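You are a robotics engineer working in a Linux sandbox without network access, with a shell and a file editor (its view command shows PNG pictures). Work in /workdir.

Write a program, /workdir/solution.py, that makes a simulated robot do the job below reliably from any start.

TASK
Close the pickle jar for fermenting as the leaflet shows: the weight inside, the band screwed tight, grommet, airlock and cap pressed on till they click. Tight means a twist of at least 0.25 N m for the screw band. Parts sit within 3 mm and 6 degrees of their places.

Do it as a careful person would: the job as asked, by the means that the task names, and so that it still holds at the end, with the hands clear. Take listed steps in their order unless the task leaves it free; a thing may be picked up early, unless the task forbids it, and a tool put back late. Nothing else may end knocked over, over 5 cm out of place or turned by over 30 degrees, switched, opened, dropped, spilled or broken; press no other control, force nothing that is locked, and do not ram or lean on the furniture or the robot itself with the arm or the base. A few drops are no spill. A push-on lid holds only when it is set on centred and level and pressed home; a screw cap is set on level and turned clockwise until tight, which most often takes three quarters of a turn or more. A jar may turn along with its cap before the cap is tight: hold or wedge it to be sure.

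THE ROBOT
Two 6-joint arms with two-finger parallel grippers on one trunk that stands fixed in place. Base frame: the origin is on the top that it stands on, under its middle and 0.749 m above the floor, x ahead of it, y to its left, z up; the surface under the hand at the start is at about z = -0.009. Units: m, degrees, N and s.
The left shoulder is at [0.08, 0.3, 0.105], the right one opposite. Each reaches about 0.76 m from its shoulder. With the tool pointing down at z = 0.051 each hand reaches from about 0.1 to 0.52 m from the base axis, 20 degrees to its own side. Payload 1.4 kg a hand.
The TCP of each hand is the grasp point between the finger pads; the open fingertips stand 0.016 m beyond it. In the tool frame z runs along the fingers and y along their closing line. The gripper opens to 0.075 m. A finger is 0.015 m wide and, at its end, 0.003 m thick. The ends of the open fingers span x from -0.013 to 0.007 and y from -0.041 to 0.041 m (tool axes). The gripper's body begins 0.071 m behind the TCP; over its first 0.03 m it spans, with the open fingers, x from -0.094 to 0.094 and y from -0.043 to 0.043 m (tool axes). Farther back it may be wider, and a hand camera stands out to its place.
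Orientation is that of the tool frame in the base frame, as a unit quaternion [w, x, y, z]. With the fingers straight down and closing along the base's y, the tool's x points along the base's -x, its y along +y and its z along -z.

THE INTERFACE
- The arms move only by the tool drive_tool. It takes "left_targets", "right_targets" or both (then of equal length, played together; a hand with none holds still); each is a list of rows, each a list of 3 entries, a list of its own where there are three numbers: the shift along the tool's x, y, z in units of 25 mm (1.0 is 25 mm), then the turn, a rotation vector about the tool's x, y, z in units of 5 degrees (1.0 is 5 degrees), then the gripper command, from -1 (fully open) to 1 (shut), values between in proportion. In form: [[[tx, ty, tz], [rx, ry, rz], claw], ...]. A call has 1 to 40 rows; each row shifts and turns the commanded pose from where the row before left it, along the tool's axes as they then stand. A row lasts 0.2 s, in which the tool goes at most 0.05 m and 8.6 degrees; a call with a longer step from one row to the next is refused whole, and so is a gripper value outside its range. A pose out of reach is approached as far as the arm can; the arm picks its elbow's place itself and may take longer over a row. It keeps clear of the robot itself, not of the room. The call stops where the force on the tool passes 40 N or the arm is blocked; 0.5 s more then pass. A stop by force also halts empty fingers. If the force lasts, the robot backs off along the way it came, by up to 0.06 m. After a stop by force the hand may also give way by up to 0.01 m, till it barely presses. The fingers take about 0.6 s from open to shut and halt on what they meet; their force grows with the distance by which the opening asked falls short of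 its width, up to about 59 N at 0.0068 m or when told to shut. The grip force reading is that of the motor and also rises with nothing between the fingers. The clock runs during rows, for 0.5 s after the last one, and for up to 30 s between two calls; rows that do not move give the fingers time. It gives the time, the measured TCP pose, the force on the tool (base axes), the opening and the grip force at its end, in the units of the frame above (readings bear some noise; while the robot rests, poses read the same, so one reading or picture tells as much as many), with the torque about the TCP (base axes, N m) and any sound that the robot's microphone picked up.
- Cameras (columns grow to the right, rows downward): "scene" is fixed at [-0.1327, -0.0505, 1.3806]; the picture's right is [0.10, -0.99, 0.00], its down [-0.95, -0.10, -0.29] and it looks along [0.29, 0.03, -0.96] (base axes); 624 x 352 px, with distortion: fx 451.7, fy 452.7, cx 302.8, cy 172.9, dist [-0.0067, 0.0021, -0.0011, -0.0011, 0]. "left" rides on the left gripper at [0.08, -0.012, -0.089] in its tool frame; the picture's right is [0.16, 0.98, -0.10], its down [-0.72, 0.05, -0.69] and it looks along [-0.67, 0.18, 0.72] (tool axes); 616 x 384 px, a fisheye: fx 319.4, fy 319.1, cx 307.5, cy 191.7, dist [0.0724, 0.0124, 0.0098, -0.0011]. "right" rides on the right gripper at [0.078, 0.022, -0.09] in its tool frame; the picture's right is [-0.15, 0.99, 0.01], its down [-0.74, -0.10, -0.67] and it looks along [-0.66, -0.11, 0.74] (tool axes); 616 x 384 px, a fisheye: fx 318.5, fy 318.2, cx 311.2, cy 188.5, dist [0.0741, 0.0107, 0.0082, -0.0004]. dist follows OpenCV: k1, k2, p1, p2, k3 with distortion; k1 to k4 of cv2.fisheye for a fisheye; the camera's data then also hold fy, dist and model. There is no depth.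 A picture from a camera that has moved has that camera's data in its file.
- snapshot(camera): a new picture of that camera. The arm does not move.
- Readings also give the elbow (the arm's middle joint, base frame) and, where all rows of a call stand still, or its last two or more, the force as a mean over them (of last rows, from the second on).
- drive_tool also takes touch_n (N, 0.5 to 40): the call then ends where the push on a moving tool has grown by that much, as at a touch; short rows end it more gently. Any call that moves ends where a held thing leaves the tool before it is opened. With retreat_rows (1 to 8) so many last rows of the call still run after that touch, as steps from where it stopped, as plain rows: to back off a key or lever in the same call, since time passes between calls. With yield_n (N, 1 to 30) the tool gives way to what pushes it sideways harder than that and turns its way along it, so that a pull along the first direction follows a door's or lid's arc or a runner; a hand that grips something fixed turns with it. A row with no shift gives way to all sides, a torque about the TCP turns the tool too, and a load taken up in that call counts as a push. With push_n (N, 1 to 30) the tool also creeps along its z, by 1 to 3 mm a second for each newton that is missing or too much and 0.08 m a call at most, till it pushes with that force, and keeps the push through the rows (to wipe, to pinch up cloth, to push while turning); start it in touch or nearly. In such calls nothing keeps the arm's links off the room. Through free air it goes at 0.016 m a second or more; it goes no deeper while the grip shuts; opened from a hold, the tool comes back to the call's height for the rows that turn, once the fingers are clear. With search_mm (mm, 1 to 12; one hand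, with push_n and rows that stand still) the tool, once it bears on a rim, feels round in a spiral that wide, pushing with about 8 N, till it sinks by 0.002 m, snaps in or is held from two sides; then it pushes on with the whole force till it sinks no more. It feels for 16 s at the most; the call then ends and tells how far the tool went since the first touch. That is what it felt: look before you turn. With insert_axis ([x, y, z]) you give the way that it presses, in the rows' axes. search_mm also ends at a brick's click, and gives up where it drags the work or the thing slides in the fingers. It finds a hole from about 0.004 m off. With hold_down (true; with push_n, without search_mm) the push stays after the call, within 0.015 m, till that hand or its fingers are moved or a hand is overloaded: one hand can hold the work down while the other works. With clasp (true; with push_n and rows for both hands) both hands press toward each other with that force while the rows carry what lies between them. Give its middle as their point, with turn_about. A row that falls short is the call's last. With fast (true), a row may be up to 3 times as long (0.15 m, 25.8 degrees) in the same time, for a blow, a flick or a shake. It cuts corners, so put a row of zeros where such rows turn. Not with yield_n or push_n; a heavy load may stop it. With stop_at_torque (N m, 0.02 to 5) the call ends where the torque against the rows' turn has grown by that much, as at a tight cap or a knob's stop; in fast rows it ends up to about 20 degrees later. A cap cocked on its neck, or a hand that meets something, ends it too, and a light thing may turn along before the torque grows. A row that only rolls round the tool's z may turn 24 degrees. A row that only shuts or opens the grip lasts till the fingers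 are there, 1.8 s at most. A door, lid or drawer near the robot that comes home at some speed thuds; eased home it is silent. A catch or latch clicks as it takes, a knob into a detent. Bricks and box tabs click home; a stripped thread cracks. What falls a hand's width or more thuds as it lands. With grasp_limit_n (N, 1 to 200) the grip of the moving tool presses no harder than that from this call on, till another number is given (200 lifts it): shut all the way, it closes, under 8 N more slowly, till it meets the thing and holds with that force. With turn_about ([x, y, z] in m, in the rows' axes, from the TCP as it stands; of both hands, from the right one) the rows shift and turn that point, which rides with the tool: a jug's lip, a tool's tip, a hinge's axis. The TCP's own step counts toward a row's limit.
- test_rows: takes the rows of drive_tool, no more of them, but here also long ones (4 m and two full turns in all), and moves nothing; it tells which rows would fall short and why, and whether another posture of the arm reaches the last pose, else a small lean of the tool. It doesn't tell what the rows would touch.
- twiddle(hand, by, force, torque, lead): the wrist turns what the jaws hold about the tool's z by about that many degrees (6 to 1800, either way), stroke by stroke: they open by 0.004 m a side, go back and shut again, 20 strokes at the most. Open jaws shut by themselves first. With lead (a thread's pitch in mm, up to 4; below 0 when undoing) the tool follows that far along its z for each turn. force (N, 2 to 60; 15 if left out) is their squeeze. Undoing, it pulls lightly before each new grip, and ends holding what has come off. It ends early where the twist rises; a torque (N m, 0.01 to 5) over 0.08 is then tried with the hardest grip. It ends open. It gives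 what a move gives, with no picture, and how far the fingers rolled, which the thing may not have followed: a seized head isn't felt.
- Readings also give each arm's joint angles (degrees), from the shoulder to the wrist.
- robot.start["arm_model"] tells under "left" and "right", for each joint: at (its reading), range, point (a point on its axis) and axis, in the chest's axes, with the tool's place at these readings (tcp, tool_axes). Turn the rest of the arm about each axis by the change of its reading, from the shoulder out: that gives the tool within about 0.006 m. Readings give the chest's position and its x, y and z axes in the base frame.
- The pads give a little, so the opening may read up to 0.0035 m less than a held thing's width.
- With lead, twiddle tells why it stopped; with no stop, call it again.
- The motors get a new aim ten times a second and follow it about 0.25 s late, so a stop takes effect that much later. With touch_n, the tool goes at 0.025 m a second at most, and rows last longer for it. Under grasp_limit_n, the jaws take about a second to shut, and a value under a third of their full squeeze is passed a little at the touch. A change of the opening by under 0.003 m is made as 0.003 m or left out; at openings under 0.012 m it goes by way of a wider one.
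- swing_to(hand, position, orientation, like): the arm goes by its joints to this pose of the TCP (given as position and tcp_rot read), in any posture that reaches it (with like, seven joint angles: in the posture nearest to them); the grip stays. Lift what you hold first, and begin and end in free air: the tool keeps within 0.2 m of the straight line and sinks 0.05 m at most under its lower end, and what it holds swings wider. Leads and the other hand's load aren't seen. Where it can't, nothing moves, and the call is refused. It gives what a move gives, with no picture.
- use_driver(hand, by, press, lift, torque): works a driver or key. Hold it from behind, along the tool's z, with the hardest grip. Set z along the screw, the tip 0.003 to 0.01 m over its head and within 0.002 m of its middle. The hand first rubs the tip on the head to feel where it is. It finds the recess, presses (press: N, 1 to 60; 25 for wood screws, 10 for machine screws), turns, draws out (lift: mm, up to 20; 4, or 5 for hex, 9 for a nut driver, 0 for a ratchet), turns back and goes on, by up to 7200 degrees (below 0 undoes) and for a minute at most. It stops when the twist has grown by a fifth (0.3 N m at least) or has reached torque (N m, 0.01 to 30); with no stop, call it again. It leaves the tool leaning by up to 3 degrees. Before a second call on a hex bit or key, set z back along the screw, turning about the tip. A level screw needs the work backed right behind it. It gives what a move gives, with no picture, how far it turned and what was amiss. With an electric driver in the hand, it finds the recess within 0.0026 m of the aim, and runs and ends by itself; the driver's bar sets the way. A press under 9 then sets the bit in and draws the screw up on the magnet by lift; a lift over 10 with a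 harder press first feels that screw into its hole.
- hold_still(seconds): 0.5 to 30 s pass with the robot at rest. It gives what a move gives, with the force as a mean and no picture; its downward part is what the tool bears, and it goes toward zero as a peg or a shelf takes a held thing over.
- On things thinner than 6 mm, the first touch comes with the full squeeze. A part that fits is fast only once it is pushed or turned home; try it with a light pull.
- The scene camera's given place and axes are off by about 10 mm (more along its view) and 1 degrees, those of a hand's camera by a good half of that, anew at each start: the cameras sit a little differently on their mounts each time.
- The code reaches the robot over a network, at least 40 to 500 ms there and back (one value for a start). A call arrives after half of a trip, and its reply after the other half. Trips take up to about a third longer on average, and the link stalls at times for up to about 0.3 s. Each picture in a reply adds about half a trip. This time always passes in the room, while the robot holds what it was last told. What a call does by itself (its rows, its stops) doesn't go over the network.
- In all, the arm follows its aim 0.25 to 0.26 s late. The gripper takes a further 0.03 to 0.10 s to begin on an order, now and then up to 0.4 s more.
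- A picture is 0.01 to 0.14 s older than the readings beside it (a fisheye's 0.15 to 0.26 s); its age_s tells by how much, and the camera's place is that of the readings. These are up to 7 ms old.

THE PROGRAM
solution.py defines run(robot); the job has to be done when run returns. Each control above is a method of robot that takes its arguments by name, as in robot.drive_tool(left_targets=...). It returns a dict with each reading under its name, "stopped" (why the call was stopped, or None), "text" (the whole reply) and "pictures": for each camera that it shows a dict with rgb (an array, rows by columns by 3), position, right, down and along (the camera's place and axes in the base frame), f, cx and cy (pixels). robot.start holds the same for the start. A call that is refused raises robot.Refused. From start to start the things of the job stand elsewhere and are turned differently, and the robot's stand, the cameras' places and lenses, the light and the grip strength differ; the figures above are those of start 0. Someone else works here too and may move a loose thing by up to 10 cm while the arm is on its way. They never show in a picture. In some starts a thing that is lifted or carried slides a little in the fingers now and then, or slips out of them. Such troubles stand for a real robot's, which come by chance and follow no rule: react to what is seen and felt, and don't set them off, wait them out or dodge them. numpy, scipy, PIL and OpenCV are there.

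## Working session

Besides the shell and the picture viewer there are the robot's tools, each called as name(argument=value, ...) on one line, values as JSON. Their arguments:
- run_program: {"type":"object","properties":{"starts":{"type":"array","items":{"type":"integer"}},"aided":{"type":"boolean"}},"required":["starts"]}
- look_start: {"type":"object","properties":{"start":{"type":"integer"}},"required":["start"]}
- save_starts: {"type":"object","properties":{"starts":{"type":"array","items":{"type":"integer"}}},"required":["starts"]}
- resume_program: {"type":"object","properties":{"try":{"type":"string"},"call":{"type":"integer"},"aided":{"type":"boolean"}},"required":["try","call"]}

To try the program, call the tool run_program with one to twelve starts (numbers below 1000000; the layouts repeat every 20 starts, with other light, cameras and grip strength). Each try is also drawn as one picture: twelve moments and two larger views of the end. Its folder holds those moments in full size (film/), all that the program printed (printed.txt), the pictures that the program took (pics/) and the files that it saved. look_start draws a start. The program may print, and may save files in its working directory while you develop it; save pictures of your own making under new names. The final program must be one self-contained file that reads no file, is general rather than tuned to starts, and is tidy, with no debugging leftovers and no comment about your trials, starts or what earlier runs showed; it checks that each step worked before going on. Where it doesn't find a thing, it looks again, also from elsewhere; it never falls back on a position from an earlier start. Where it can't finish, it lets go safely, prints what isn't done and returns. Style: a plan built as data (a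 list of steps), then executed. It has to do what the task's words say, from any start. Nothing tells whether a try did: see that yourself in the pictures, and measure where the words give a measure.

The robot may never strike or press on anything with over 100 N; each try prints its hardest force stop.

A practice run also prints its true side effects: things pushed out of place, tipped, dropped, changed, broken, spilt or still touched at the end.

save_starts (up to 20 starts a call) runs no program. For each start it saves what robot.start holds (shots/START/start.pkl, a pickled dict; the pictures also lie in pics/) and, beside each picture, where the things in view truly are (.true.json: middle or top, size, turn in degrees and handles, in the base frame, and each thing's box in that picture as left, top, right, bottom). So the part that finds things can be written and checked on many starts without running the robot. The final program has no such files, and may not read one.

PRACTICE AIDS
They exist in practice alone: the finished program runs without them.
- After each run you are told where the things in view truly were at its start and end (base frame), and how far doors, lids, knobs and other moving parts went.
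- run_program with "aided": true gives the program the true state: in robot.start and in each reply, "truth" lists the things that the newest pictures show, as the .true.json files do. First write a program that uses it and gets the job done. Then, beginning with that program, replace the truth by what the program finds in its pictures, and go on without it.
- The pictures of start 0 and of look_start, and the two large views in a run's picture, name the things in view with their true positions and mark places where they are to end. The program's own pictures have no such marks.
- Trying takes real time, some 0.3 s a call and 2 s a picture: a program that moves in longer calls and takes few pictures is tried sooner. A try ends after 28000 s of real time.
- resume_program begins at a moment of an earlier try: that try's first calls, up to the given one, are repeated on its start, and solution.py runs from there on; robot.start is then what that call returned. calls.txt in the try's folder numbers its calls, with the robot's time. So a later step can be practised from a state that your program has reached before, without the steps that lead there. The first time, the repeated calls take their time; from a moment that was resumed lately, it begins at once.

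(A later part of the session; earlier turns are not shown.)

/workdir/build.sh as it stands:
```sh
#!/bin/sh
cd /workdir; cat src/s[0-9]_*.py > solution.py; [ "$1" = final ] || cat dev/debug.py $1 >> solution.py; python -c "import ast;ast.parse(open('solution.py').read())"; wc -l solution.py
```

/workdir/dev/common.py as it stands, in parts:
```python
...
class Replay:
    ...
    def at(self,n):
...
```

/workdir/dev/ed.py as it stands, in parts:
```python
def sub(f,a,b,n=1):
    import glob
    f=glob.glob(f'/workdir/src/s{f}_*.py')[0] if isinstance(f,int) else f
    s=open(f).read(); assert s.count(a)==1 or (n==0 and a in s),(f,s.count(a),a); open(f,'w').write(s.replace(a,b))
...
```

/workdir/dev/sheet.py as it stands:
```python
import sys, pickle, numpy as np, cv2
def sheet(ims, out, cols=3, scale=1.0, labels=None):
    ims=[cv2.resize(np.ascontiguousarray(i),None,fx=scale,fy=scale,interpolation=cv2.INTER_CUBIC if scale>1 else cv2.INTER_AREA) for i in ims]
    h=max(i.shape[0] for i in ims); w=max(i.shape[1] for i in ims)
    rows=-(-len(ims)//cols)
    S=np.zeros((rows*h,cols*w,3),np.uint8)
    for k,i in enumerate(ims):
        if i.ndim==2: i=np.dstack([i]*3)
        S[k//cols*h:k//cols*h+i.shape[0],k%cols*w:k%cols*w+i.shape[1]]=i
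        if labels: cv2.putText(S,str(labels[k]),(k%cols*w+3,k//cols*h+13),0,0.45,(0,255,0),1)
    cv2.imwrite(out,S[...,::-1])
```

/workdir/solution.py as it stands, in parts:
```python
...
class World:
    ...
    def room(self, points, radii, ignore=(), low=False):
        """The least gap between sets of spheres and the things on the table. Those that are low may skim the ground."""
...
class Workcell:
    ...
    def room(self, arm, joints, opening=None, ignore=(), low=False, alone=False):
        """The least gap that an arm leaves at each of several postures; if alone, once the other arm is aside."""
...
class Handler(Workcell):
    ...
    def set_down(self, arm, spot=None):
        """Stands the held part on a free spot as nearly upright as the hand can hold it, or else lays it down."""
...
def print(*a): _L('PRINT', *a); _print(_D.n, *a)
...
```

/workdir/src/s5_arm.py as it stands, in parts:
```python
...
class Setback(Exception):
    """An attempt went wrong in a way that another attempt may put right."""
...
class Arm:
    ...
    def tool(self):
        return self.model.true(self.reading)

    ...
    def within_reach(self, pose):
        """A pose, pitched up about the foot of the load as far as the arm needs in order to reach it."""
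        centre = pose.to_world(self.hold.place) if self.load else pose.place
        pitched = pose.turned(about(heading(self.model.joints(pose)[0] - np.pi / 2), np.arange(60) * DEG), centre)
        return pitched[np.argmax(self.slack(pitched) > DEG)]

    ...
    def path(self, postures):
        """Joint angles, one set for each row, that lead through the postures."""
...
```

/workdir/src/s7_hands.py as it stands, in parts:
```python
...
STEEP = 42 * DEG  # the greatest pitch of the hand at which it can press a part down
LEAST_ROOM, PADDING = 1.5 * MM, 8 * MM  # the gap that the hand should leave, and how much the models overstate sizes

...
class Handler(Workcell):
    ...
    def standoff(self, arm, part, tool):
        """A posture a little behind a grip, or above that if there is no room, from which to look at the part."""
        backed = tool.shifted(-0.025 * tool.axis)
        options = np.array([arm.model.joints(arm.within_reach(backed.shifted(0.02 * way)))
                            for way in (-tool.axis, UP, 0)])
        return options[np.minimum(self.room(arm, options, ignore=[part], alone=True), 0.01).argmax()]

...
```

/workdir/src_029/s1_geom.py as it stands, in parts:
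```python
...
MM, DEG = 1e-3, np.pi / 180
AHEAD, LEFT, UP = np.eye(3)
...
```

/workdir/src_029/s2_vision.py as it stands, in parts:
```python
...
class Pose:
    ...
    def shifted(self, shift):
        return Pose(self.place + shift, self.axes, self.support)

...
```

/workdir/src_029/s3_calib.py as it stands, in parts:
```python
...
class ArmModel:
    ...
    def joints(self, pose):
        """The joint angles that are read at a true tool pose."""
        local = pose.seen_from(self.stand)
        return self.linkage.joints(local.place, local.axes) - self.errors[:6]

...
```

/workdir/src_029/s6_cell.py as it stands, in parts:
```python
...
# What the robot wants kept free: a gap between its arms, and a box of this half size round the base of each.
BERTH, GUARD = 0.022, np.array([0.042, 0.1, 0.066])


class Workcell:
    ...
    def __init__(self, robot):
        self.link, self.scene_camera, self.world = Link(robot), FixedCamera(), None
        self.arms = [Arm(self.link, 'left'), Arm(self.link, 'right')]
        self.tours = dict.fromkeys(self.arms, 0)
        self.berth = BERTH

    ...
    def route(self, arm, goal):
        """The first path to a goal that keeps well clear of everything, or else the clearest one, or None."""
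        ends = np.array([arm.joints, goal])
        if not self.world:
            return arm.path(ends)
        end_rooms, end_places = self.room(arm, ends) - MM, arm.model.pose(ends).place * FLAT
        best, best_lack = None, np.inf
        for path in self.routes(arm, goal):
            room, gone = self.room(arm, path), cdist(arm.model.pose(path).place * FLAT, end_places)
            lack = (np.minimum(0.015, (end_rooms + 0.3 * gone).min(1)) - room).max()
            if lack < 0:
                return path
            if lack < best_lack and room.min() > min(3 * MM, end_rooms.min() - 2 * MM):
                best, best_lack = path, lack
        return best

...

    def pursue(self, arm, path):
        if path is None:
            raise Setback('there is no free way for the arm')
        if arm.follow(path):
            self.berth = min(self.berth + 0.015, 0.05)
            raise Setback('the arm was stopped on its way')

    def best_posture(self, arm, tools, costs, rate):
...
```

```bash
cd /workdir/dev; cat > e.py <<'E'
from ed import *
sub(6,"""BERTH, GUARD = 0.022, np.array([0.042, 0.1, 0.066])
""","""BERTH, GUARD = 0.022, np.array([0.042, 0.1, 0.066])
PASSAGE, PADDING = 3 * MM, 8 * MM  # the gap that a path should leave, and how much the models overstate sizes
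""")
sub(6,"""        self.tours = dict.fromkeys(self.arms, 0)
""","""        self.tours, self.passages = dict.fromkeys(self.arms, 0), dict.fromkeys(self.arms, PASSAGE)
""")
sub(6,"room.min() > min(3 * MM, end_rooms.min() - 2 * MM)","room.min() > min(self.passages[arm], end_rooms.min() - 2 * MM)")
sub(6,"""    def pursue(self, arm, path):
        if path is None:
            raise Setback('there is no free way for the arm')
""","""    def pursue(self, arm, path):
        \"\"\"Follows a path. Without one, narrower ones are allowed next; after a stop, the arms keep farther apart.\"\"\"
        if path is None:
            self.passages[arm] = max(self.passages[arm] - 2 * MM, -PADDING / 2)
            raise Setback('there is no free way for the arm')
        self.passages[arm] = PASSAGE
""")
sub(7,"LEAST_ROOM, PADDING = 1.5 * MM, 8 * MM  # the gap that the hand should leave, and how much the models overstate sizes","LEAST_ROOM = 1.5 * MM  # the gap that a grip should leave round the hand")
sub(7,"""        options = np.array([arm.model.joints(arm.within_reach(backed.shifted(0.02 * way)))
                            for way in (-tool.axis, UP, 0)])
""","""        options = np.clip([arm.model.joints(arm.within_reach(backed.shifted(0.02 * way)))
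                           for way in (-tool.axis, UP, 0)], *arm.model.limits)
""")
E
python e.py; cd ..; awk 'length>120' src/*.py; cat src/s3_calib.py
```

```text
# ---------------------------------------------------------------- calibration

BOARD_SIZE = np.array([0.480, 0.280, 0.015])
WORK_AREA = np.array([[-0.16, -0.56], [0.72, 0.56]])
CUBE = grid([-1, 1], [-1, 1], [-1, 1])
PALM = grid([-0.090, 0.020], [-0.094, 0.094], [-0.100, -0.066])


class Chart:
    """A regular grid over the table top; its maps are indexed by x, then y."""

    def __init__(self, cell, area=WORK_AREA):
        self.cell = cell
        xs, ys = (np.arange(low, high, cell) for low, high in area.T)
        self.points = grid(xs, ys, [0]).reshape(len(xs), len(ys), 3).astype(np.float32)

    def offsets(self, reach):
        steps = spread(reach, self.cell)
        return grid(steps, steps, [0]).reshape(len(steps), len(steps), 3)

    def peaks(self, scores, count, apart):
        scores, points = scores.ravel().copy(), self.points.reshape(-1, 3)
        for _ in range(count):
            best = scores.argmax()
            yield points[best].astype(float), float(scores[best])
            scores[norm(points - points[best]) < apart] = -np.inf


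def filtered(values, kernel):
    return cv2.filter2D(values.astype(np.float32), -1, kernel.astype(np.float32), borderType=cv2.BORDER_CONSTANT)


class FixedCamera:
    """The scene camera, with the errors of its given place and axes."""
    SPREAD = np.repeat([12 * MM, DEG], 3)

    def __init__(self):
        self.errors, self.cast = np.zeros(6), np.zeros(3)

    def camera(self, given):
        return Pose(given.place + self.errors[:3], turn(self.errors[3:]) @ given.axes)


class ArmModel:
    """Links an arm's readings to its true pose.

    The errors are six joint offsets, a tilt and a shift of the base, and a turn of the hand's camera.
    """
    SPREAD = np.r_[np.radians([0.4, 1.0, 0.5, 2.5, 1.8, 1.8, 0.3, 1.3]), 9 * MM, 3 * MM, 3 * MM, [0.4 * DEG] * 3]

    def __init__(self, linkage, tool, view, opening):
        self.linkage = linkage
        self.tool_from_camera = tool.seen_from(view.given)
        self.mount = camera_mount(view, tool, opening)
        self.errors, self.cast = np.zeros(len(self.SPREAD)), np.zeros(3)

    @property
    def stand(self):
        tilt = turn(np.r_[self.errors[6:8], 0])
        return Pose(self.linkage.base - tilt @ self.linkage.base + self.errors[8:11], tilt)

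    @property
    def limits(self):
        """The least and the greatest readings of the joints at which their true angles are in range too."""
        return np.clip(self.linkage.limits.T - self.errors[:6], *self.linkage.limits.T)

    def slack(self, joints):
        """How far the nearest joint is from its limit."""
        low, high = self.limits
        return np.minimum(joints - low, high - joints).min(-1)

    def pose(self, joints):
        """The true tool pose for joint angles as they are read."""
        return self.stand.carrying(Pose(*self.linkage.pose(joints + self.errors[:6])))

    def joints(self, pose):
        """The joint angles that are read at a true tool pose."""
        local = pose.seen_from(self.stand)
        return self.linkage.joints(local.place, local.axes) - self.errors[:6]

    def true(self, reading):
        return self.pose(self.linkage.joints(reading.place, reading.axes))

    def camera_on(self, tool):
        return tool.carrying(Pose(np.zeros(3), turn(self.errors[11:]))).carrying(self.mount)

    def camera(self, given):
        return self.camera_on(self.true(given.carrying(self.tool_from_camera)))

    def skeleton(self, joints):
        """Places of foot, shoulder, elbow, the bend of the forearm, wrist pitch joint and wrist centre."""
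        shoulder, elbow, *wrist = self.linkage.skeleton(joints + self.errors[:6])
        bend = elbow + 0.055 * np.cross(unit(wrist[0] - elbow), heading(joints[..., 0] + np.pi / 2))
        return self.stand.to_world(np.stack([self.linkage.base + 0 * elbow, shoulder, elbow, bend, *wrist], -2))

    def bodies(self, joints, opening):
        """The corners of convex pieces that cover the arm."""
        tool, chain = self.pose(joints), self.skeleton(joints)
        links = [np.vstack([a + 0.04 * CUBE, b + 0.04 * CUBE]) for a, b in zip(chain, chain[1:])]
        stalk = np.vstack([chain[-1] + 0.01 * CUBE, tool.to_world(self.mount.place + 0.02 * CUBE)])
        return links + [stalk] + hand_bodies(tool, opening)

    def view(self, picture, opening):
        """A hand camera's picture, placed, with the hand itself masked."""
        view = View(picture, self)
        return view.without(*hand_bodies(self.true(view.given.carrying(self.tool_from_camera)), opening))


def hand_bodies(tool, opening):
    """The corners of the convex pieces that a gripper is made of."""
    pieces = [on_finger(np.vstack(pair), side, opening)
              for side in (1, -1) for pair in zip(FINGER_SECTIONS, FINGER_SECTIONS[1:])]
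    return [tool.to_world(corners) for corners in [PALM] + pieces]


def spot_board(views):
    """A rough pose of the board: the rectangle of its size that is warmer in colour than what is round it."""
    chart, warmth, found = Chart(5 * MM), 0, []
    for view in views:
        seen, shown = sample(view.warmth, view.project(chart.points)), view.sees(chart.points)
        warmth += shown * np.clip(seen - blurred(seen * shown, 8) / (blurred(shown, 8) + 1e-6), -0.1, 0.1)
    for axes in about(UP, np.arange(-180, 0, 2) * DEG):
        inside = -box_distance((chart.offsets(0.32) @ axes)[..., :2], BOARD_SIZE[:2] / 2)
        kernel = np.sign(inside) * (abs(inside) < 0.035)
        scores = filtered(warmth, kernel / np.where(kernel > 0, (kernel > 0).sum(), (kernel < 0).sum()))
        found += [Pose(place, axes, score) for place, score in chart.peaks(scores, 1, 0)]
    return best_of(found)


def board_outline(view, board):
    """The four sides of the board's silhouette, in the board's axes."""
    eye, half = board.to_own(view.eye), BOARD_SIZE / 2
    sides = []
    for out in heading(np.arange(4) * np.pi / 2):
        run = np.cross(UP, out)
        middle = out * half - (BOARD_SIZE[2] - 2 * MM) * (dot(eye - out * half, out) > 0) * UP
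        sides.append([middle - run * (half - 0.015), middle + run * (half - 0.015)])
    return np.array(sides)


def board_sightings(view, board, reach):
    """Where a view shows the board's outline: points of the board, their pixels, normals and weights."""
    outline = Wire(board_outline(view, board), 8 * MM)
    pixels, normals = view.trace(*outline.edges(view, board))
    if reach > 4:
        steps = np.arange(-reach, reach + 1.0)
        lines = pixels[:, None] + steps[:, None] * normals[:, None]
        inner, outer = lines - 3 * normals[:, None], lines + 3 * normals[:, None]
        drop = np.tanh(6 * (sample(view.warmth, inner) - sample(view.warmth, outer)))
        merit = drop * sample(view.clear, inner) * sample(view.clear, outer) * np.exp(-0.3 * (steps / reach) ** 2)
        offsets, weights = steps[merit.argmax(1)], merit.max(1) > 0.4
    else:
        offsets, weights = view.nearest_edges(pixels, normals, reach)
    return outline.points, pixels + along(offsets, normals), normals * weights[:, None]


def calibrate(views, board):
    """Adjusts the errors of arms and cameras till all views agree on the level board, and returns its pose."""
    sources = list(dict.fromkeys(view.source for view in views))
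    cuts = np.cumsum([len(source.SPREAD) for source in sources])

    def adopt(state):
        *errors, shift = np.split(state, cuts)
        for source, values in zip(sources, errors):
            source.errors = values * source.SPREAD
        for view in views:
            view.place()
        return Pose(board.place + shift[:3] * [0.05, 0.05, 0.02], about(UP, shift[3] * 4 * DEG) @ board.axes)

    def misfit(state, sightings, tolerance):
        pose = adopt(state)
        misses = np.concatenate([dot(view.project(pose.to_world(points)) - pixels, normals)
                                 for view, (points, pixels, normals) in zip(views, sightings)]) / tolerance
        return np.r_[state, 0.5 * np.sign(misses) * np.sqrt(np.log1p(misses ** 2))]

    state = np.zeros(cuts[-1] + 4)
    for reach in (60, 40, 20, 10, 5, 3, 2):
        pose = adopt(state)
        sightings = [board_sightings(view, pose, reach) for view in views]
        state = least_squares(misfit, state, args=(sightings, 0.4 * reach), method='lm', ftol=1e-3).x
    return adopt(state)


def anchor(view, board):
    """Takes up the play that calibration leaves, by nudging one view's camera on to the board's outline."""
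    camera = Pose(view.eye, view.axes)
    outline = Wire(camera.to_own(board.to_world(board_outline(view, board))), 8 * MM)
    camera = camera.carrying(camera.seen_from(fit([view], outline, camera, MM, 0.3 * DEG, (6, 4, 3, 2))))
    view.eye, view.axes = camera.place, camera.axes


def balance_colours(views, board):
    """Takes the tone midway between board and table as each camera's neutral."""
    spots = grid(spread(0.30, 0.01), spread(0.19, 0.01), [0])
    beyond = box_distance(spots[:, :2], BOARD_SIZE[:2] / 2)
    patches = [board.to_world(spots[beyond < -0.01]), board.to_world(spots[beyond > 0.015] - BOARD_SIZE * UP)]
    for source in {view.source for view in views}:
        tones = [np.vstack([sample(view.tones, view.project(patch[view.sees(patch) > 0.9]))
                            for view in views if view.source is source]) for patch in patches]
        source.cast = np.mean([np.median(tone, 0) for tone in tones if len(tone)], 0)
```

```bash
cd /workdir; sed -n 1,95p src/s1_geom.py; cat src/s2_vision.py
```

```text
"""Closes a pickle jar for fermenting with a two-armed robot.

The program surveys the table, calibrates both arms against what their cameras see, and then
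works through PLAN. Lengths are metres and angles radians, unless a name or comment says otherwise.
"""
from contextlib import contextmanager, suppress
from copy import copy
from dataclasses import dataclass
from itertools import product

import cv2
import numpy as np
from scipy.optimize import least_squares
from scipy.spatial.distance import cdist
from scipy.spatial.transform import Rotation

MM, DEG = 1e-3, np.pi / 180
AHEAD, LEFT, UP = np.eye(3)
FLAT = AHEAD + LEFT
FULL_OPENING = 0.075


# ---------------------------------------------------------------- geometry

def norm(v):
    return np.linalg.norm(v, axis=-1)


def dot(a, b):
    return (a * b).sum(-1)


def unit(v):
    return v / (norm(v)[..., None] + 1e-12)


def along(amount, direction):
    return np.asarray(amount)[..., None] * direction


def turn(vector):
    """Rotation matrices for rotation vectors."""
    vector = np.asarray(vector, float)
    return Rotation.from_rotvec(vector.reshape(-1, 3)).as_matrix().reshape(vector.shape + (3,))


def about(axis, angle):
    return turn(along(angle, axis))


def turn_vector(matrix):
    return Rotation.from_matrix(matrix).as_rotvec()


def apply(matrix, v):
    return (matrix @ np.asarray(v)[..., None])[..., 0]


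def angle_between(a, b):
    return np.arctan2(norm(np.cross(a, b)), dot(a, b))


def swing(a, b):
    """The shortest rotation that takes direction a to direction b."""
    return about(unit(np.cross(a, b)), angle_between(a, b))


def frame(axis):
    """A rotation whose z is the given axis."""
    x = unit(np.cross(LEFT if abs(axis[1]) < 0.9 else AHEAD, axis))
    return np.array([x, np.cross(axis, x), axis]).T


def squared_up(matrix):
    u, _, vt = np.linalg.svd(matrix)
    return u @ vt


def heading(angle):
    return along(np.cos(angle), AHEAD) + along(np.sin(angle), LEFT)


def bearing(v):
    return np.arctan2(v[..., 1], v[..., 0])


def grid(*axes):
    """All combinations of the given values, one in each row."""
    return np.stack(np.meshgrid(*axes, indexing='ij'), -1).reshape(-1, len(axes)).astype(float)


def spread(limit, step):
    count = int(limit / step + 0.5)
    return np.arange(-count, count + 1) * step


# ---------------------------------------------------------------- pictures

def blurred(image, sigma):
    return cv2.GaussianBlur(np.asarray(image, np.float32), (0, 0), sigma)


def sample(image, pixels, mode=cv2.INTER_LINEAR):
    """Values of an image at fractional pixels, zero outside it."""
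    flat = np.asarray(pixels, np.float32).reshape(-1, 2)
    padded = np.vstack([flat, np.zeros((1024 - len(flat) % 1024, 2), np.float32)]).reshape(-1, 1024, 2)
    values = cv2.remap(image, padded, None, mode).reshape((-1,) + image.shape[2:])
    return values[:len(flat)].reshape(np.shape(pixels)[:-1] + image.shape[2:])


def grain_of(image):
    """Edge direction as a doubled angle, near unit length on edges of any contrast."""
    smooth = blurred(image, 0.55)
    gx = cv2.Sobel(smooth, cv2.CV_32F, 1, 0, scale=1 / 8)
    gy = cv2.Sobel(smooth, cv2.CV_32F, 0, 1, scale=1 / 8)
    energy = dot(gx, gx) + dot(gy, gy)
    level = cv2.dilate(energy, np.ones((3, 3))) + 4 * np.median(energy) + 2
    return np.dstack([dot(gx, gx) - dot(gy, gy), 2 * dot(gx, gy)]) / level[..., None]


def oddness_of(image):
    """How much each pixel differs from what lies far round it, from 0 to 1."""
    return np.tanh(norm(image - cv2.medianBlur(image.astype(np.uint8), 41)) / 15)


class View:
    """A picture with its lens and the best known pose of its camera."""

    def __init__(self, picture, source=None):
        self.image = blurred(picture['rgb'], 0.6)
        self.given = Pose(np.array(picture['position'], float),
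                          squared_up(np.array([picture['right'], picture['down'], picture['along']]).T))
        self.source, self.arms = source, []
        self.place()
        self.focus = np.array([picture['f'], picture.get('fy', picture['f'])])
        self.centre = np.array([picture['cx'], picture['cy']])
        self.bend = np.array(picture.get('dist', np.zeros(5)), float)
        self.fisheye = picture.get('model') == 'fisheye'
        self.clear = np.zeros(self.image.shape[:2], np.float32)
        self.clear[3:-3, 3:-3] = 1
        red, green, blue = levels = np.moveaxis(np.log(blurred(self.image, 0.6) + 8), -1, 0)
        self.tones = np.dstack([red - green, blue - green, levels.max(0)])
        self.warmth = blurred(red - blue, 1.0)
        self.grain = grain_of(self.image)
        self.soft_grain = blurred(self.grain, 1.5)

    def place(self):
        camera = self.source.camera(self.given) if self.source else self.given
        self.eye, self.axes = camera.place, camera.axes

    def project(self, points):
        x, y, z = np.moveaxis((points - self.eye) @ self.axes, -1, 0)
        k = self.bend
        if self.fisheye:
            radius = np.hypot(x, y) + 1e-12
            angle = np.arctan2(radius, z)
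            s = np.minimum(angle ** 2, 2.5)
            scale = angle * (1 + s * (k[0] + s * (k[1] + s * (k[2] + s * k[3])))) / radius
            return np.stack([x * scale, y * scale], -1) * self.focus + self.centre
        x, y = np.clip([x, y] / np.maximum(z, MM), -2, 2)
        s = x * x + y * y
        scale = 1 + s * (k[0] + s * (k[1] + s * k[4])) + 2 * k[2] * y + 2 * k[3] * x
        return np.stack([x * scale + k[3] * s, y * scale + k[2] * s], -1) * self.focus + self.centre

    def pixel_size(self, point):
        return norm(point - self.eye) / self.focus[0]

    def sees(self, points):
        return sample(self.clear, self.project(points))

    def without(self, *bodies):
        """This view with what convex bodies take up of it masked; each body is given by its corners."""
        view = copy(self)
        view.clear = self.clear.copy()
        share = np.linspace(0, 1, 7)[:, None, None, None]
        for corners in bodies:
            points = (corners[:, None] * share + corners * (1 - share)).reshape(-1, 3)
            points = points[unit(points - self.eye) @ self.axes[:, 2] > 0.2]
            if len(points):
                hull = cv2.convexHull(self.project(points).round().astype(np.int32))
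                cv2.fillConvexPoly(view.clear, hull, 0)
                cv2.polylines(view.clear, [hull], True, 0, 4)
        return view

    def likeness(self, pixels, colour):
        """How well the picture at these pixels lies within a range of colours, from 0 to 1."""
        tones = sample(self.tones, pixels) - self.source.cast
        low, high = np.array(colour).T
        return np.clip(0.5 + np.minimum(tones - low, high - tones) / [0.05, 0.08, 0.15], 0, 1).prod(-1)

    def trace(self, points, tangents):
        """Pixels and picture normals of edge points."""
        pixels = self.project(points)
        return pixels, unit(self.project(points + 1e-4 * tangents) - pixels)[..., ::-1] * [-1, 1]

    def agreement(self, pixels, normals, soft=False):
        """How well the picture's edges agree with the given ones, from -1 to 1 for each point."""
        x, y = np.moveaxis(normals, -1, 0)
        grain = sample(self.soft_grain if soft else self.grain, pixels)
        return (grain[..., 0] * (x * x - y * y) + grain[..., 1] * 2 * x * y) * sample(self.clear, pixels)

    def nearest_edges(self, pixels, normals, reach):
        """Offsets along the normals to the likeliest edges within reach pixels, and their weights."""
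        steps = np.arange(-reach - 1.5, reach + 1.6, 0.5)
        lines = pixels[:, None] + steps[:, None] * normals[:, None]
        sideways = along([-1.5, 0, 1.5], np.ones(2))[:, None, None] * normals[:, None, ::-1] * [-1, 1]
        profile = sample(self.image, lines + sideways, cv2.INTER_CUBIC).mean(0)
        slope, steps = norm(profile[:, 2:] - profile[:, :-2]), steps[2:-2]
        middle = slope[:, 1:-1]
        peaks = (middle >= slope[:, :-2]) & (middle > slope[:, 2:]) & (sample(self.clear, lines[:, 2:-2]) > 0.9)
        merit = peaks * middle / (middle + 10) * np.exp(-(steps / reach) ** 2)
        rows, best = np.arange(len(pixels)), merit.argmax(1)
        before, top, after = (slope[rows, best + i] for i in range(3))
        offsets = steps[best] + 0.25 * np.clip((before - after) / np.minimum(before - 2 * top + after, -1e-6), -1, 1)
        return offsets, (merit[rows, best] > 0) * top ** 2 / (top ** 2 + 25)


# ---------------------------------------------------------------- fitting shapes to pictures

@dataclass
class Pose:
    """Where a body is, how sure that is, and how well the pictures bear it out."""
    place: np.ndarray
    axes: np.ndarray
    support: float = 0.0
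    doubt: np.ndarray = None

    @property
    def axis(self):
        return self.axes[..., 2]

    def at(self, height):
        return self.place + along(height, self.axis)

    def to_world(self, points):
        return self.place + points @ self.axes.T

    def to_own(self, points):
        return (points - self.place) @ self.axes

    def carrying(self, other):
        return Pose(self.to_world(other.place), self.axes @ other.axes, other.support)

    def seen_from(self, other):
        return Pose(other.to_own(self.place), other.axes.T @ self.axes, self.support)

    def shifted(self, shift):
        return Pose(self.place + shift, self.axes, self.support)

    def turned(self, rotation, centre):
        return Pose(centre + apply(rotation, self.place - centre), rotation @ self.axes, self.support)

    def __getitem__(self, index):
        """One or several out of an array of poses."""
        return Pose(self.place[index], self.axes[index])


def upright(place):
    return Pose(place, np.eye(3))


class Wire:
    """A rigid set of straight edges."""

    def __init__(self, segments, gap):
        points, tangents = [], []
        for a, b in np.asarray(segments):
            share = np.linspace(0, 1, int(norm(b - a) / gap) + 2)[1:-1, None]
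            points.append(a + share * (b - a))
            tangents.append(unit(b - a) + 0 * share)
        self.points, self.tangents = np.vstack(points), np.vstack(tangents)

    def edges(self, view, pose):
        return pose.to_world(self.points), self.tangents @ pose.axes.T


class Turned:
    """A body of revolution. Its sections, rims and walls are made of (radius, height) pairs."""

    def __init__(self, sections, rims, walls):
        self.sections, self.rims, self.walls = sections, rims, walls
        corners = np.vstack([*sections, rims, *walls])
        self.radius, self.height = corners.max(0)
        self.middle = (corners[:, 1].min() + self.height) / 2
        self.toppling = np.arctan2(corners[corners[:, 1] < corners[:, 1].min() + MM, 0].max(), self.middle)
        self.solid = np.zeros((2000, 450), np.uint8)
        for section in sections:
            cv2.fillPoly(self.solid, [np.round(section * 1e4 + [0, 10]).astype(np.int32)], 1)
        self.solid = cv2.erode(self.solid, np.ones((5, 5), np.uint8))
        outer = corners[cv2.convexHull(np.vstack([corners, corners * [-1, 1]]).astype(np.float32),
                                       returnPoints=False).ravel() % len(corners)]
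        self.hull = np.vstack([radius * heading(np.arange(16) * np.pi / 8) + height * UP
                               for radius, height in np.unique(outer, axis=0)])
        inner = np.argwhere(self.solid)
        heights, radii = (inner[np.linspace(0, len(inner) - 1, 60).astype(int)] - [10, 0]).T * 1e-4
        self.core = along(radii, heading(np.arange(60) * 2.4)) + along(heights, UP)

    @classmethod
    def from_millimetres(cls, section, rims, walls):
        return cls([np.array(section) * MM], np.array(rims) * MM, np.reshape(walls, (-1, 2, 2)) * MM)

    def distance(self, points):
        """Signed distance to the cylinders that enclose the body's pieces."""
        across = np.stack([norm(points[..., :2]), points[..., 2]], -1)
        bounds = [(piece[:, 1].min(), *piece.max(0)) for piece in [*self.sections, *self.walls]]
        return np.min([box_distance(across - [0, (low + high) / 2], [radius, (high - low) / 2])
                       for low, radius, high in bounds], 0)

    def hidden(self, points, eye):
        way = points[:, None] + unit(eye - points)[:, None] * np.arange(0.5, 70, 0.8)[:, None] * MM
        rows = np.clip(way[..., 2] * 1e4 + 10.5, 0, 1999).astype(int)
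        columns = np.minimum(np.hypot(way[..., 0], way[..., 1]) * 1e4 + 0.5, 449).astype(int)
        return self.solid[rows, columns].any(1)

    def edges(self, view, pose):
        """Points and tangents, a few pixels apart, on the rims and outlines that the view can see."""
        eye = pose.to_own(view.eye)
        step = 3 * min(view.pixel_size(pose.at(np.array([0, self.height]))))
        points, tangents = [], []
        for radius, height in self.rims:
            angles = np.linspace(0, 2 * np.pi, int(np.clip(2 * np.pi * radius / step, 8, 150)), endpoint=False)
            points.append(radius * heading(angles) + height * UP)
            tangents.append(heading(angles + np.pi / 2))
        for (r0, z0), (r1, z1) in self.walls:
            grazing = (r0 + (r1 - r0) * (eye[2] - z0) / (z1 - z0)) / (norm(eye * FLAT) + 1e-9)
            count = max(1, int(np.hypot(r1 - r0, z1 - z0) / step))
            share = (np.arange(count) + 0.5)[:, None] / count
            for side in (1, -1) if abs(grazing) < 1 else ():
                out = heading(bearing(eye) + side * np.arccos(grazing))
                run = (r1 - r0) * out + (z1 - z0) * UP
                points.append(r0 * out + z0 * UP + share * run)
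                tangents.append(unit(run) + 0 * share)
        points, tangents = np.vstack(points), np.vstack(tangents)
        shown = ~self.hidden(points, eye)
        return pose.to_world(points[shown]), tangents[shown] @ pose.axes.T


def tally(view, shape, pose):
    """For each edge point of a shape: how well a view shows it, how well it could, its weight and its direction.

    Points that fall on the same pixels share one weight.
    """
    pixels, normals = view.trace(*shape.edges(view, pose))
    weights = 1 / np.maximum(0, 1 - cdist(pixels, pixels) / 3).sum(1)
    return (weights * view.agreement(pixels, normals), weights * sample(view.clear, pixels), weights,
            np.exp(2j * bearing(normals)))


def support(views, shape, pose):
    """The share of a shape's unhidden edges that the pictures show, less what one direction alone adds."""
    found, shown, weights, directions = zip(*(tally(view, shape, pose) for view in views))
    total = 1 + sum(max(s.sum(), 0.3 * w.sum()) for s, w in zip(shown, weights))
    share = sum(map(np.sum, found)) / total
    return share - sum(abs((f - share * s) @ d) for f, s, d in zip(found, shown, directions)) / total


def extent(views, shape, pose):
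    """How many of a shape's edge points the pictures could show."""
    return sum(tally(view, shape, pose)[1].sum() for view in views)


def evidence(views, shape, pose):
    """How many of the pictures' edge points a shape explains, less a share of those that it expects."""
    return sum(tally(view, shape, pose)[0].sum() for view in views) - 0.35 * extent(views, shape, pose)


def hollowness(views, shape, pose):
    """How much more unevenly lit than a plain face a shape's foot is; views count by how squarely they face it."""
    circles = pose.to_world(along([[0.3], [0.5], [0.7], [0.85]], shape.radius * heading(np.arange(24) * np.pi / 12)))
    return sum((sample(view.tones, view.project(circles))[..., 2].std() - 0.17)
               * max(0, -unit(pose.to_own(view.eye))[2]) for view in views if view.sees(circles).min() > 0.9)


def fit(views, shape, guess, shift=0.01, tilt=4 * DEG, reaches=(4, 3, 2, 2, 2), pivot=0.0):
    """Pulls a shape onto the edges in the pictures.

    It may stray from the guess by about shift and tilt (one number, or one for each of its own
    axes), turning about the point at height pivot on its axis.
    """
    own = np.kron(np.eye(2), guess.axes)
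    prior = own @ np.diag(np.r_[np.ones(3) * shift, np.ones(3) * tilt] ** -2.0) @ own.T
    pose = guess
    for reach in reaches:
        centre = pose.at(pivot)
        stiffness = prior.copy()
        pull = prior @ np.r_[guess.at(pivot) - centre, turn_vector(guess.axes @ pose.axes.T)]
        for view in views:
            points, tangents = shape.edges(view, pose)
            pixels, normals = view.trace(points, tangents)
            offsets, weights = view.nearest_edges(pixels, normals, reach)
            weights = weights / (1 + (offsets / (0.3 * reach)) ** 2)
            slide = dot(view.project(points + 1e-5 * np.eye(3)[:, None]) - pixels, normals).T / 1e-5
            rates = np.hstack([slide, np.cross(points - centre, slide)])
            stiffness += rates.T @ (rates * weights[:, None])
            pull += rates.T @ (weights * offsets)
        step = np.linalg.solve(stiffness, pull)
        axes = turn(step[3:]) @ pose.axes
        pose = Pose(centre + step[:3] - pivot * axes[:, 2], axes)
    return Pose(pose.place, pose.axes, support(views, shape, pose), np.linalg.inv(stiffness))


def best_shifts(views, shape, pose, shifts, count=3):
    """The few distinct shifts of a pose at which its edges agree best with the pictures."""
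    scores, total, marks = np.zeros(len(shifts)), 1, []
    for view in views:
        points, tangents = (values[::2 + len(values) // 300] for values in shape.edges(view, pose))
        normals = view.trace(points, tangents)[1]
        scores += view.agreement(view.project(points + shifts[:, None]), normals, soft=True).sum(1)
        total += len(points)
        marks.append(view.project(pose.place + shifts))
    marks, found = np.hstack(marks), []
    while len(found) < count and scores.max() > -np.inf:
        best = scores.argmax()
        found.append(Pose(pose.place + shifts[best], pose.axes, scores[best] / total))
        scores[norm(marks - marks[best]) < 4] = -np.inf
    return found


def best_of(poses):
    return max(poses, key=lambda pose: pose.support)


def scatter(direction, lengthwise, across=0.0):
    """The covariance of an error that has one size along a direction and another across it."""
    return across ** 2 * np.eye(3) + (lengthwise ** 2 - across ** 2) * np.outer(direction, direction)


def depth_doubt(view, shape, point):
    """The covariance of a place that is judged by how large a shape looks in one view."""
    ray = point - view.eye
    return scatter(unit(ray), 0.25 * MM * norm(ray) / shape.radius) + scatter(UP, MM, 0.1 * MM)


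def sight(view, shape, guesses, reach, tilt, pivot):
    """The best fit of a shape in one view, within reach of the guesses, of which the first is the likeliest."""
    centre = guesses[0].at(pivot)
    ray, step = centre - view.eye, max(1.5 * view.pixel_size(centre), reach / 15)
    steps, depths = spread(reach, step), spread(reach, step * norm(ray) / shape.radius)
    shifts = grid(steps, steps, depths) @ frame(unit(ray)).T
    starts = [start for guess in guesses for start in best_shifts([view], shape, guess, shifts, 2)]
    first, *others = (fit([view], shape, start, 3 * MM, tilt, (3, 2, 2, 2), pivot)
                      for start in guesses[:1] + sorted(starts, key=lambda pose: -pose.support)[:3])
    seen = max([first] + others, key=lambda pose: pose.support * (1 if pose is first else 0.9)
               - min(0.06, angle_between(pose.axis, guesses[0].axis)))
    seen.doubt[:3, :3] += depth_doubt(view, shape, centre)
    return seen


def blend(estimates):
    """The likeliest vector, given (vector, covariance) pairs."""
    weights = [np.linalg.inv(covariance) for _, covariance in estimates]
    return np.linalg.solve(sum(weights), sum(weight @ vector for weight, (vector, _) in zip(weights, estimates)))


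# A finger in the tool's axes, in millimetres, with y counted outward from its pad.
FINGER_OUTLINE = np.array([(-49.0, 2.17, -32.0), (-7.36, -0.09, 15.26), (5.84, 0.59, 17.3),
                           (5.4, 3.17, 14.9), (5.62, 7.64, -11.28), (5.73, 22.98, -48.3)]) * MM
FINGER_SECTIONS = np.array([[(x, y, z) for x in (front, back) for y in (0, thick)] for z, front, back, thick in (
    (16, -7.5, 6, 3), (-11, -31, 7, 7.7), (-49, -64, 9, 24), (-66, -70, 13, 28))]) * MM


def on_finger(points, side, opening):
    return points * [1, side, 1] + side * opening / 2 * LEFT


def camera_mount(view, tool, opening):
    """Where a hand's camera truly sits in the tool's axes, from the outline of the fingers in a view."""
    outlines = [on_finger(FINGER_OUTLINE, side, opening)[::-side] for side in (1, -1)]
    fingers = Wire([pair for line in outlines for pair in zip(line, line[1:])], 3 * MM)
    points, tangents = fingers.edges(view, tool)
    normals = view.trace(points, tangents)[1]
    shade = np.log(blurred(view.image.max(2), 1.2) + 10)
    shifts = grid(spread(13, 0.8), spread(13, 0.8), spread(20, 2.5)) @ view.axes.T * MM
    pixels = view.project(points + shifts[:, None])
    contrast = np.tanh(3 * (sample(shade, pixels + 2.5 * normals) - sample(shade, pixels - 2.5 * normals)))
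    scores = (contrast + view.agreement(pixels, normals, soft=True)).mean(1)
    seen = fit([view], fingers, Pose(tool.place + shifts[scores.argmax()], tool.axes), 4 * MM, 0.6 * DEG)
    return Pose(view.eye, view.axes, seen.support).seen_from(seen)
```

```bash
cd /workdir/dev; cat > t_r284.py <<'E'
from common import *
R=Replay(34,284)
R.at(496); J=R.job; a=J.arms[0]; o=J.arms[1]
for x in J.arms:
    def fol(path,x=x):
        print('follow',x.side,len(path),J.room(x,path).min()*1000)
        if x is a: raise SystemExit
    x.follow=fol
for i in range(4):
    try: J.set_down(a)
    except Setback as s: print(s)
E
python t_r284.py; cd ..; ./build.sh final; python /tmp/unused.py solution.py; wc solution.py; grep -n -i "debug\|truth\|pickle\.\|open(" solution.py; cp -r src src_035; cp solution.py final_035.py
```

```text
there is no free way for the arm
follow left 54 2.661168832572055
2238 solution.py
unused def __getitem__
never loaded __getitem__
arg edges view
undefined []
  2238  13667 114822 solution.py
```

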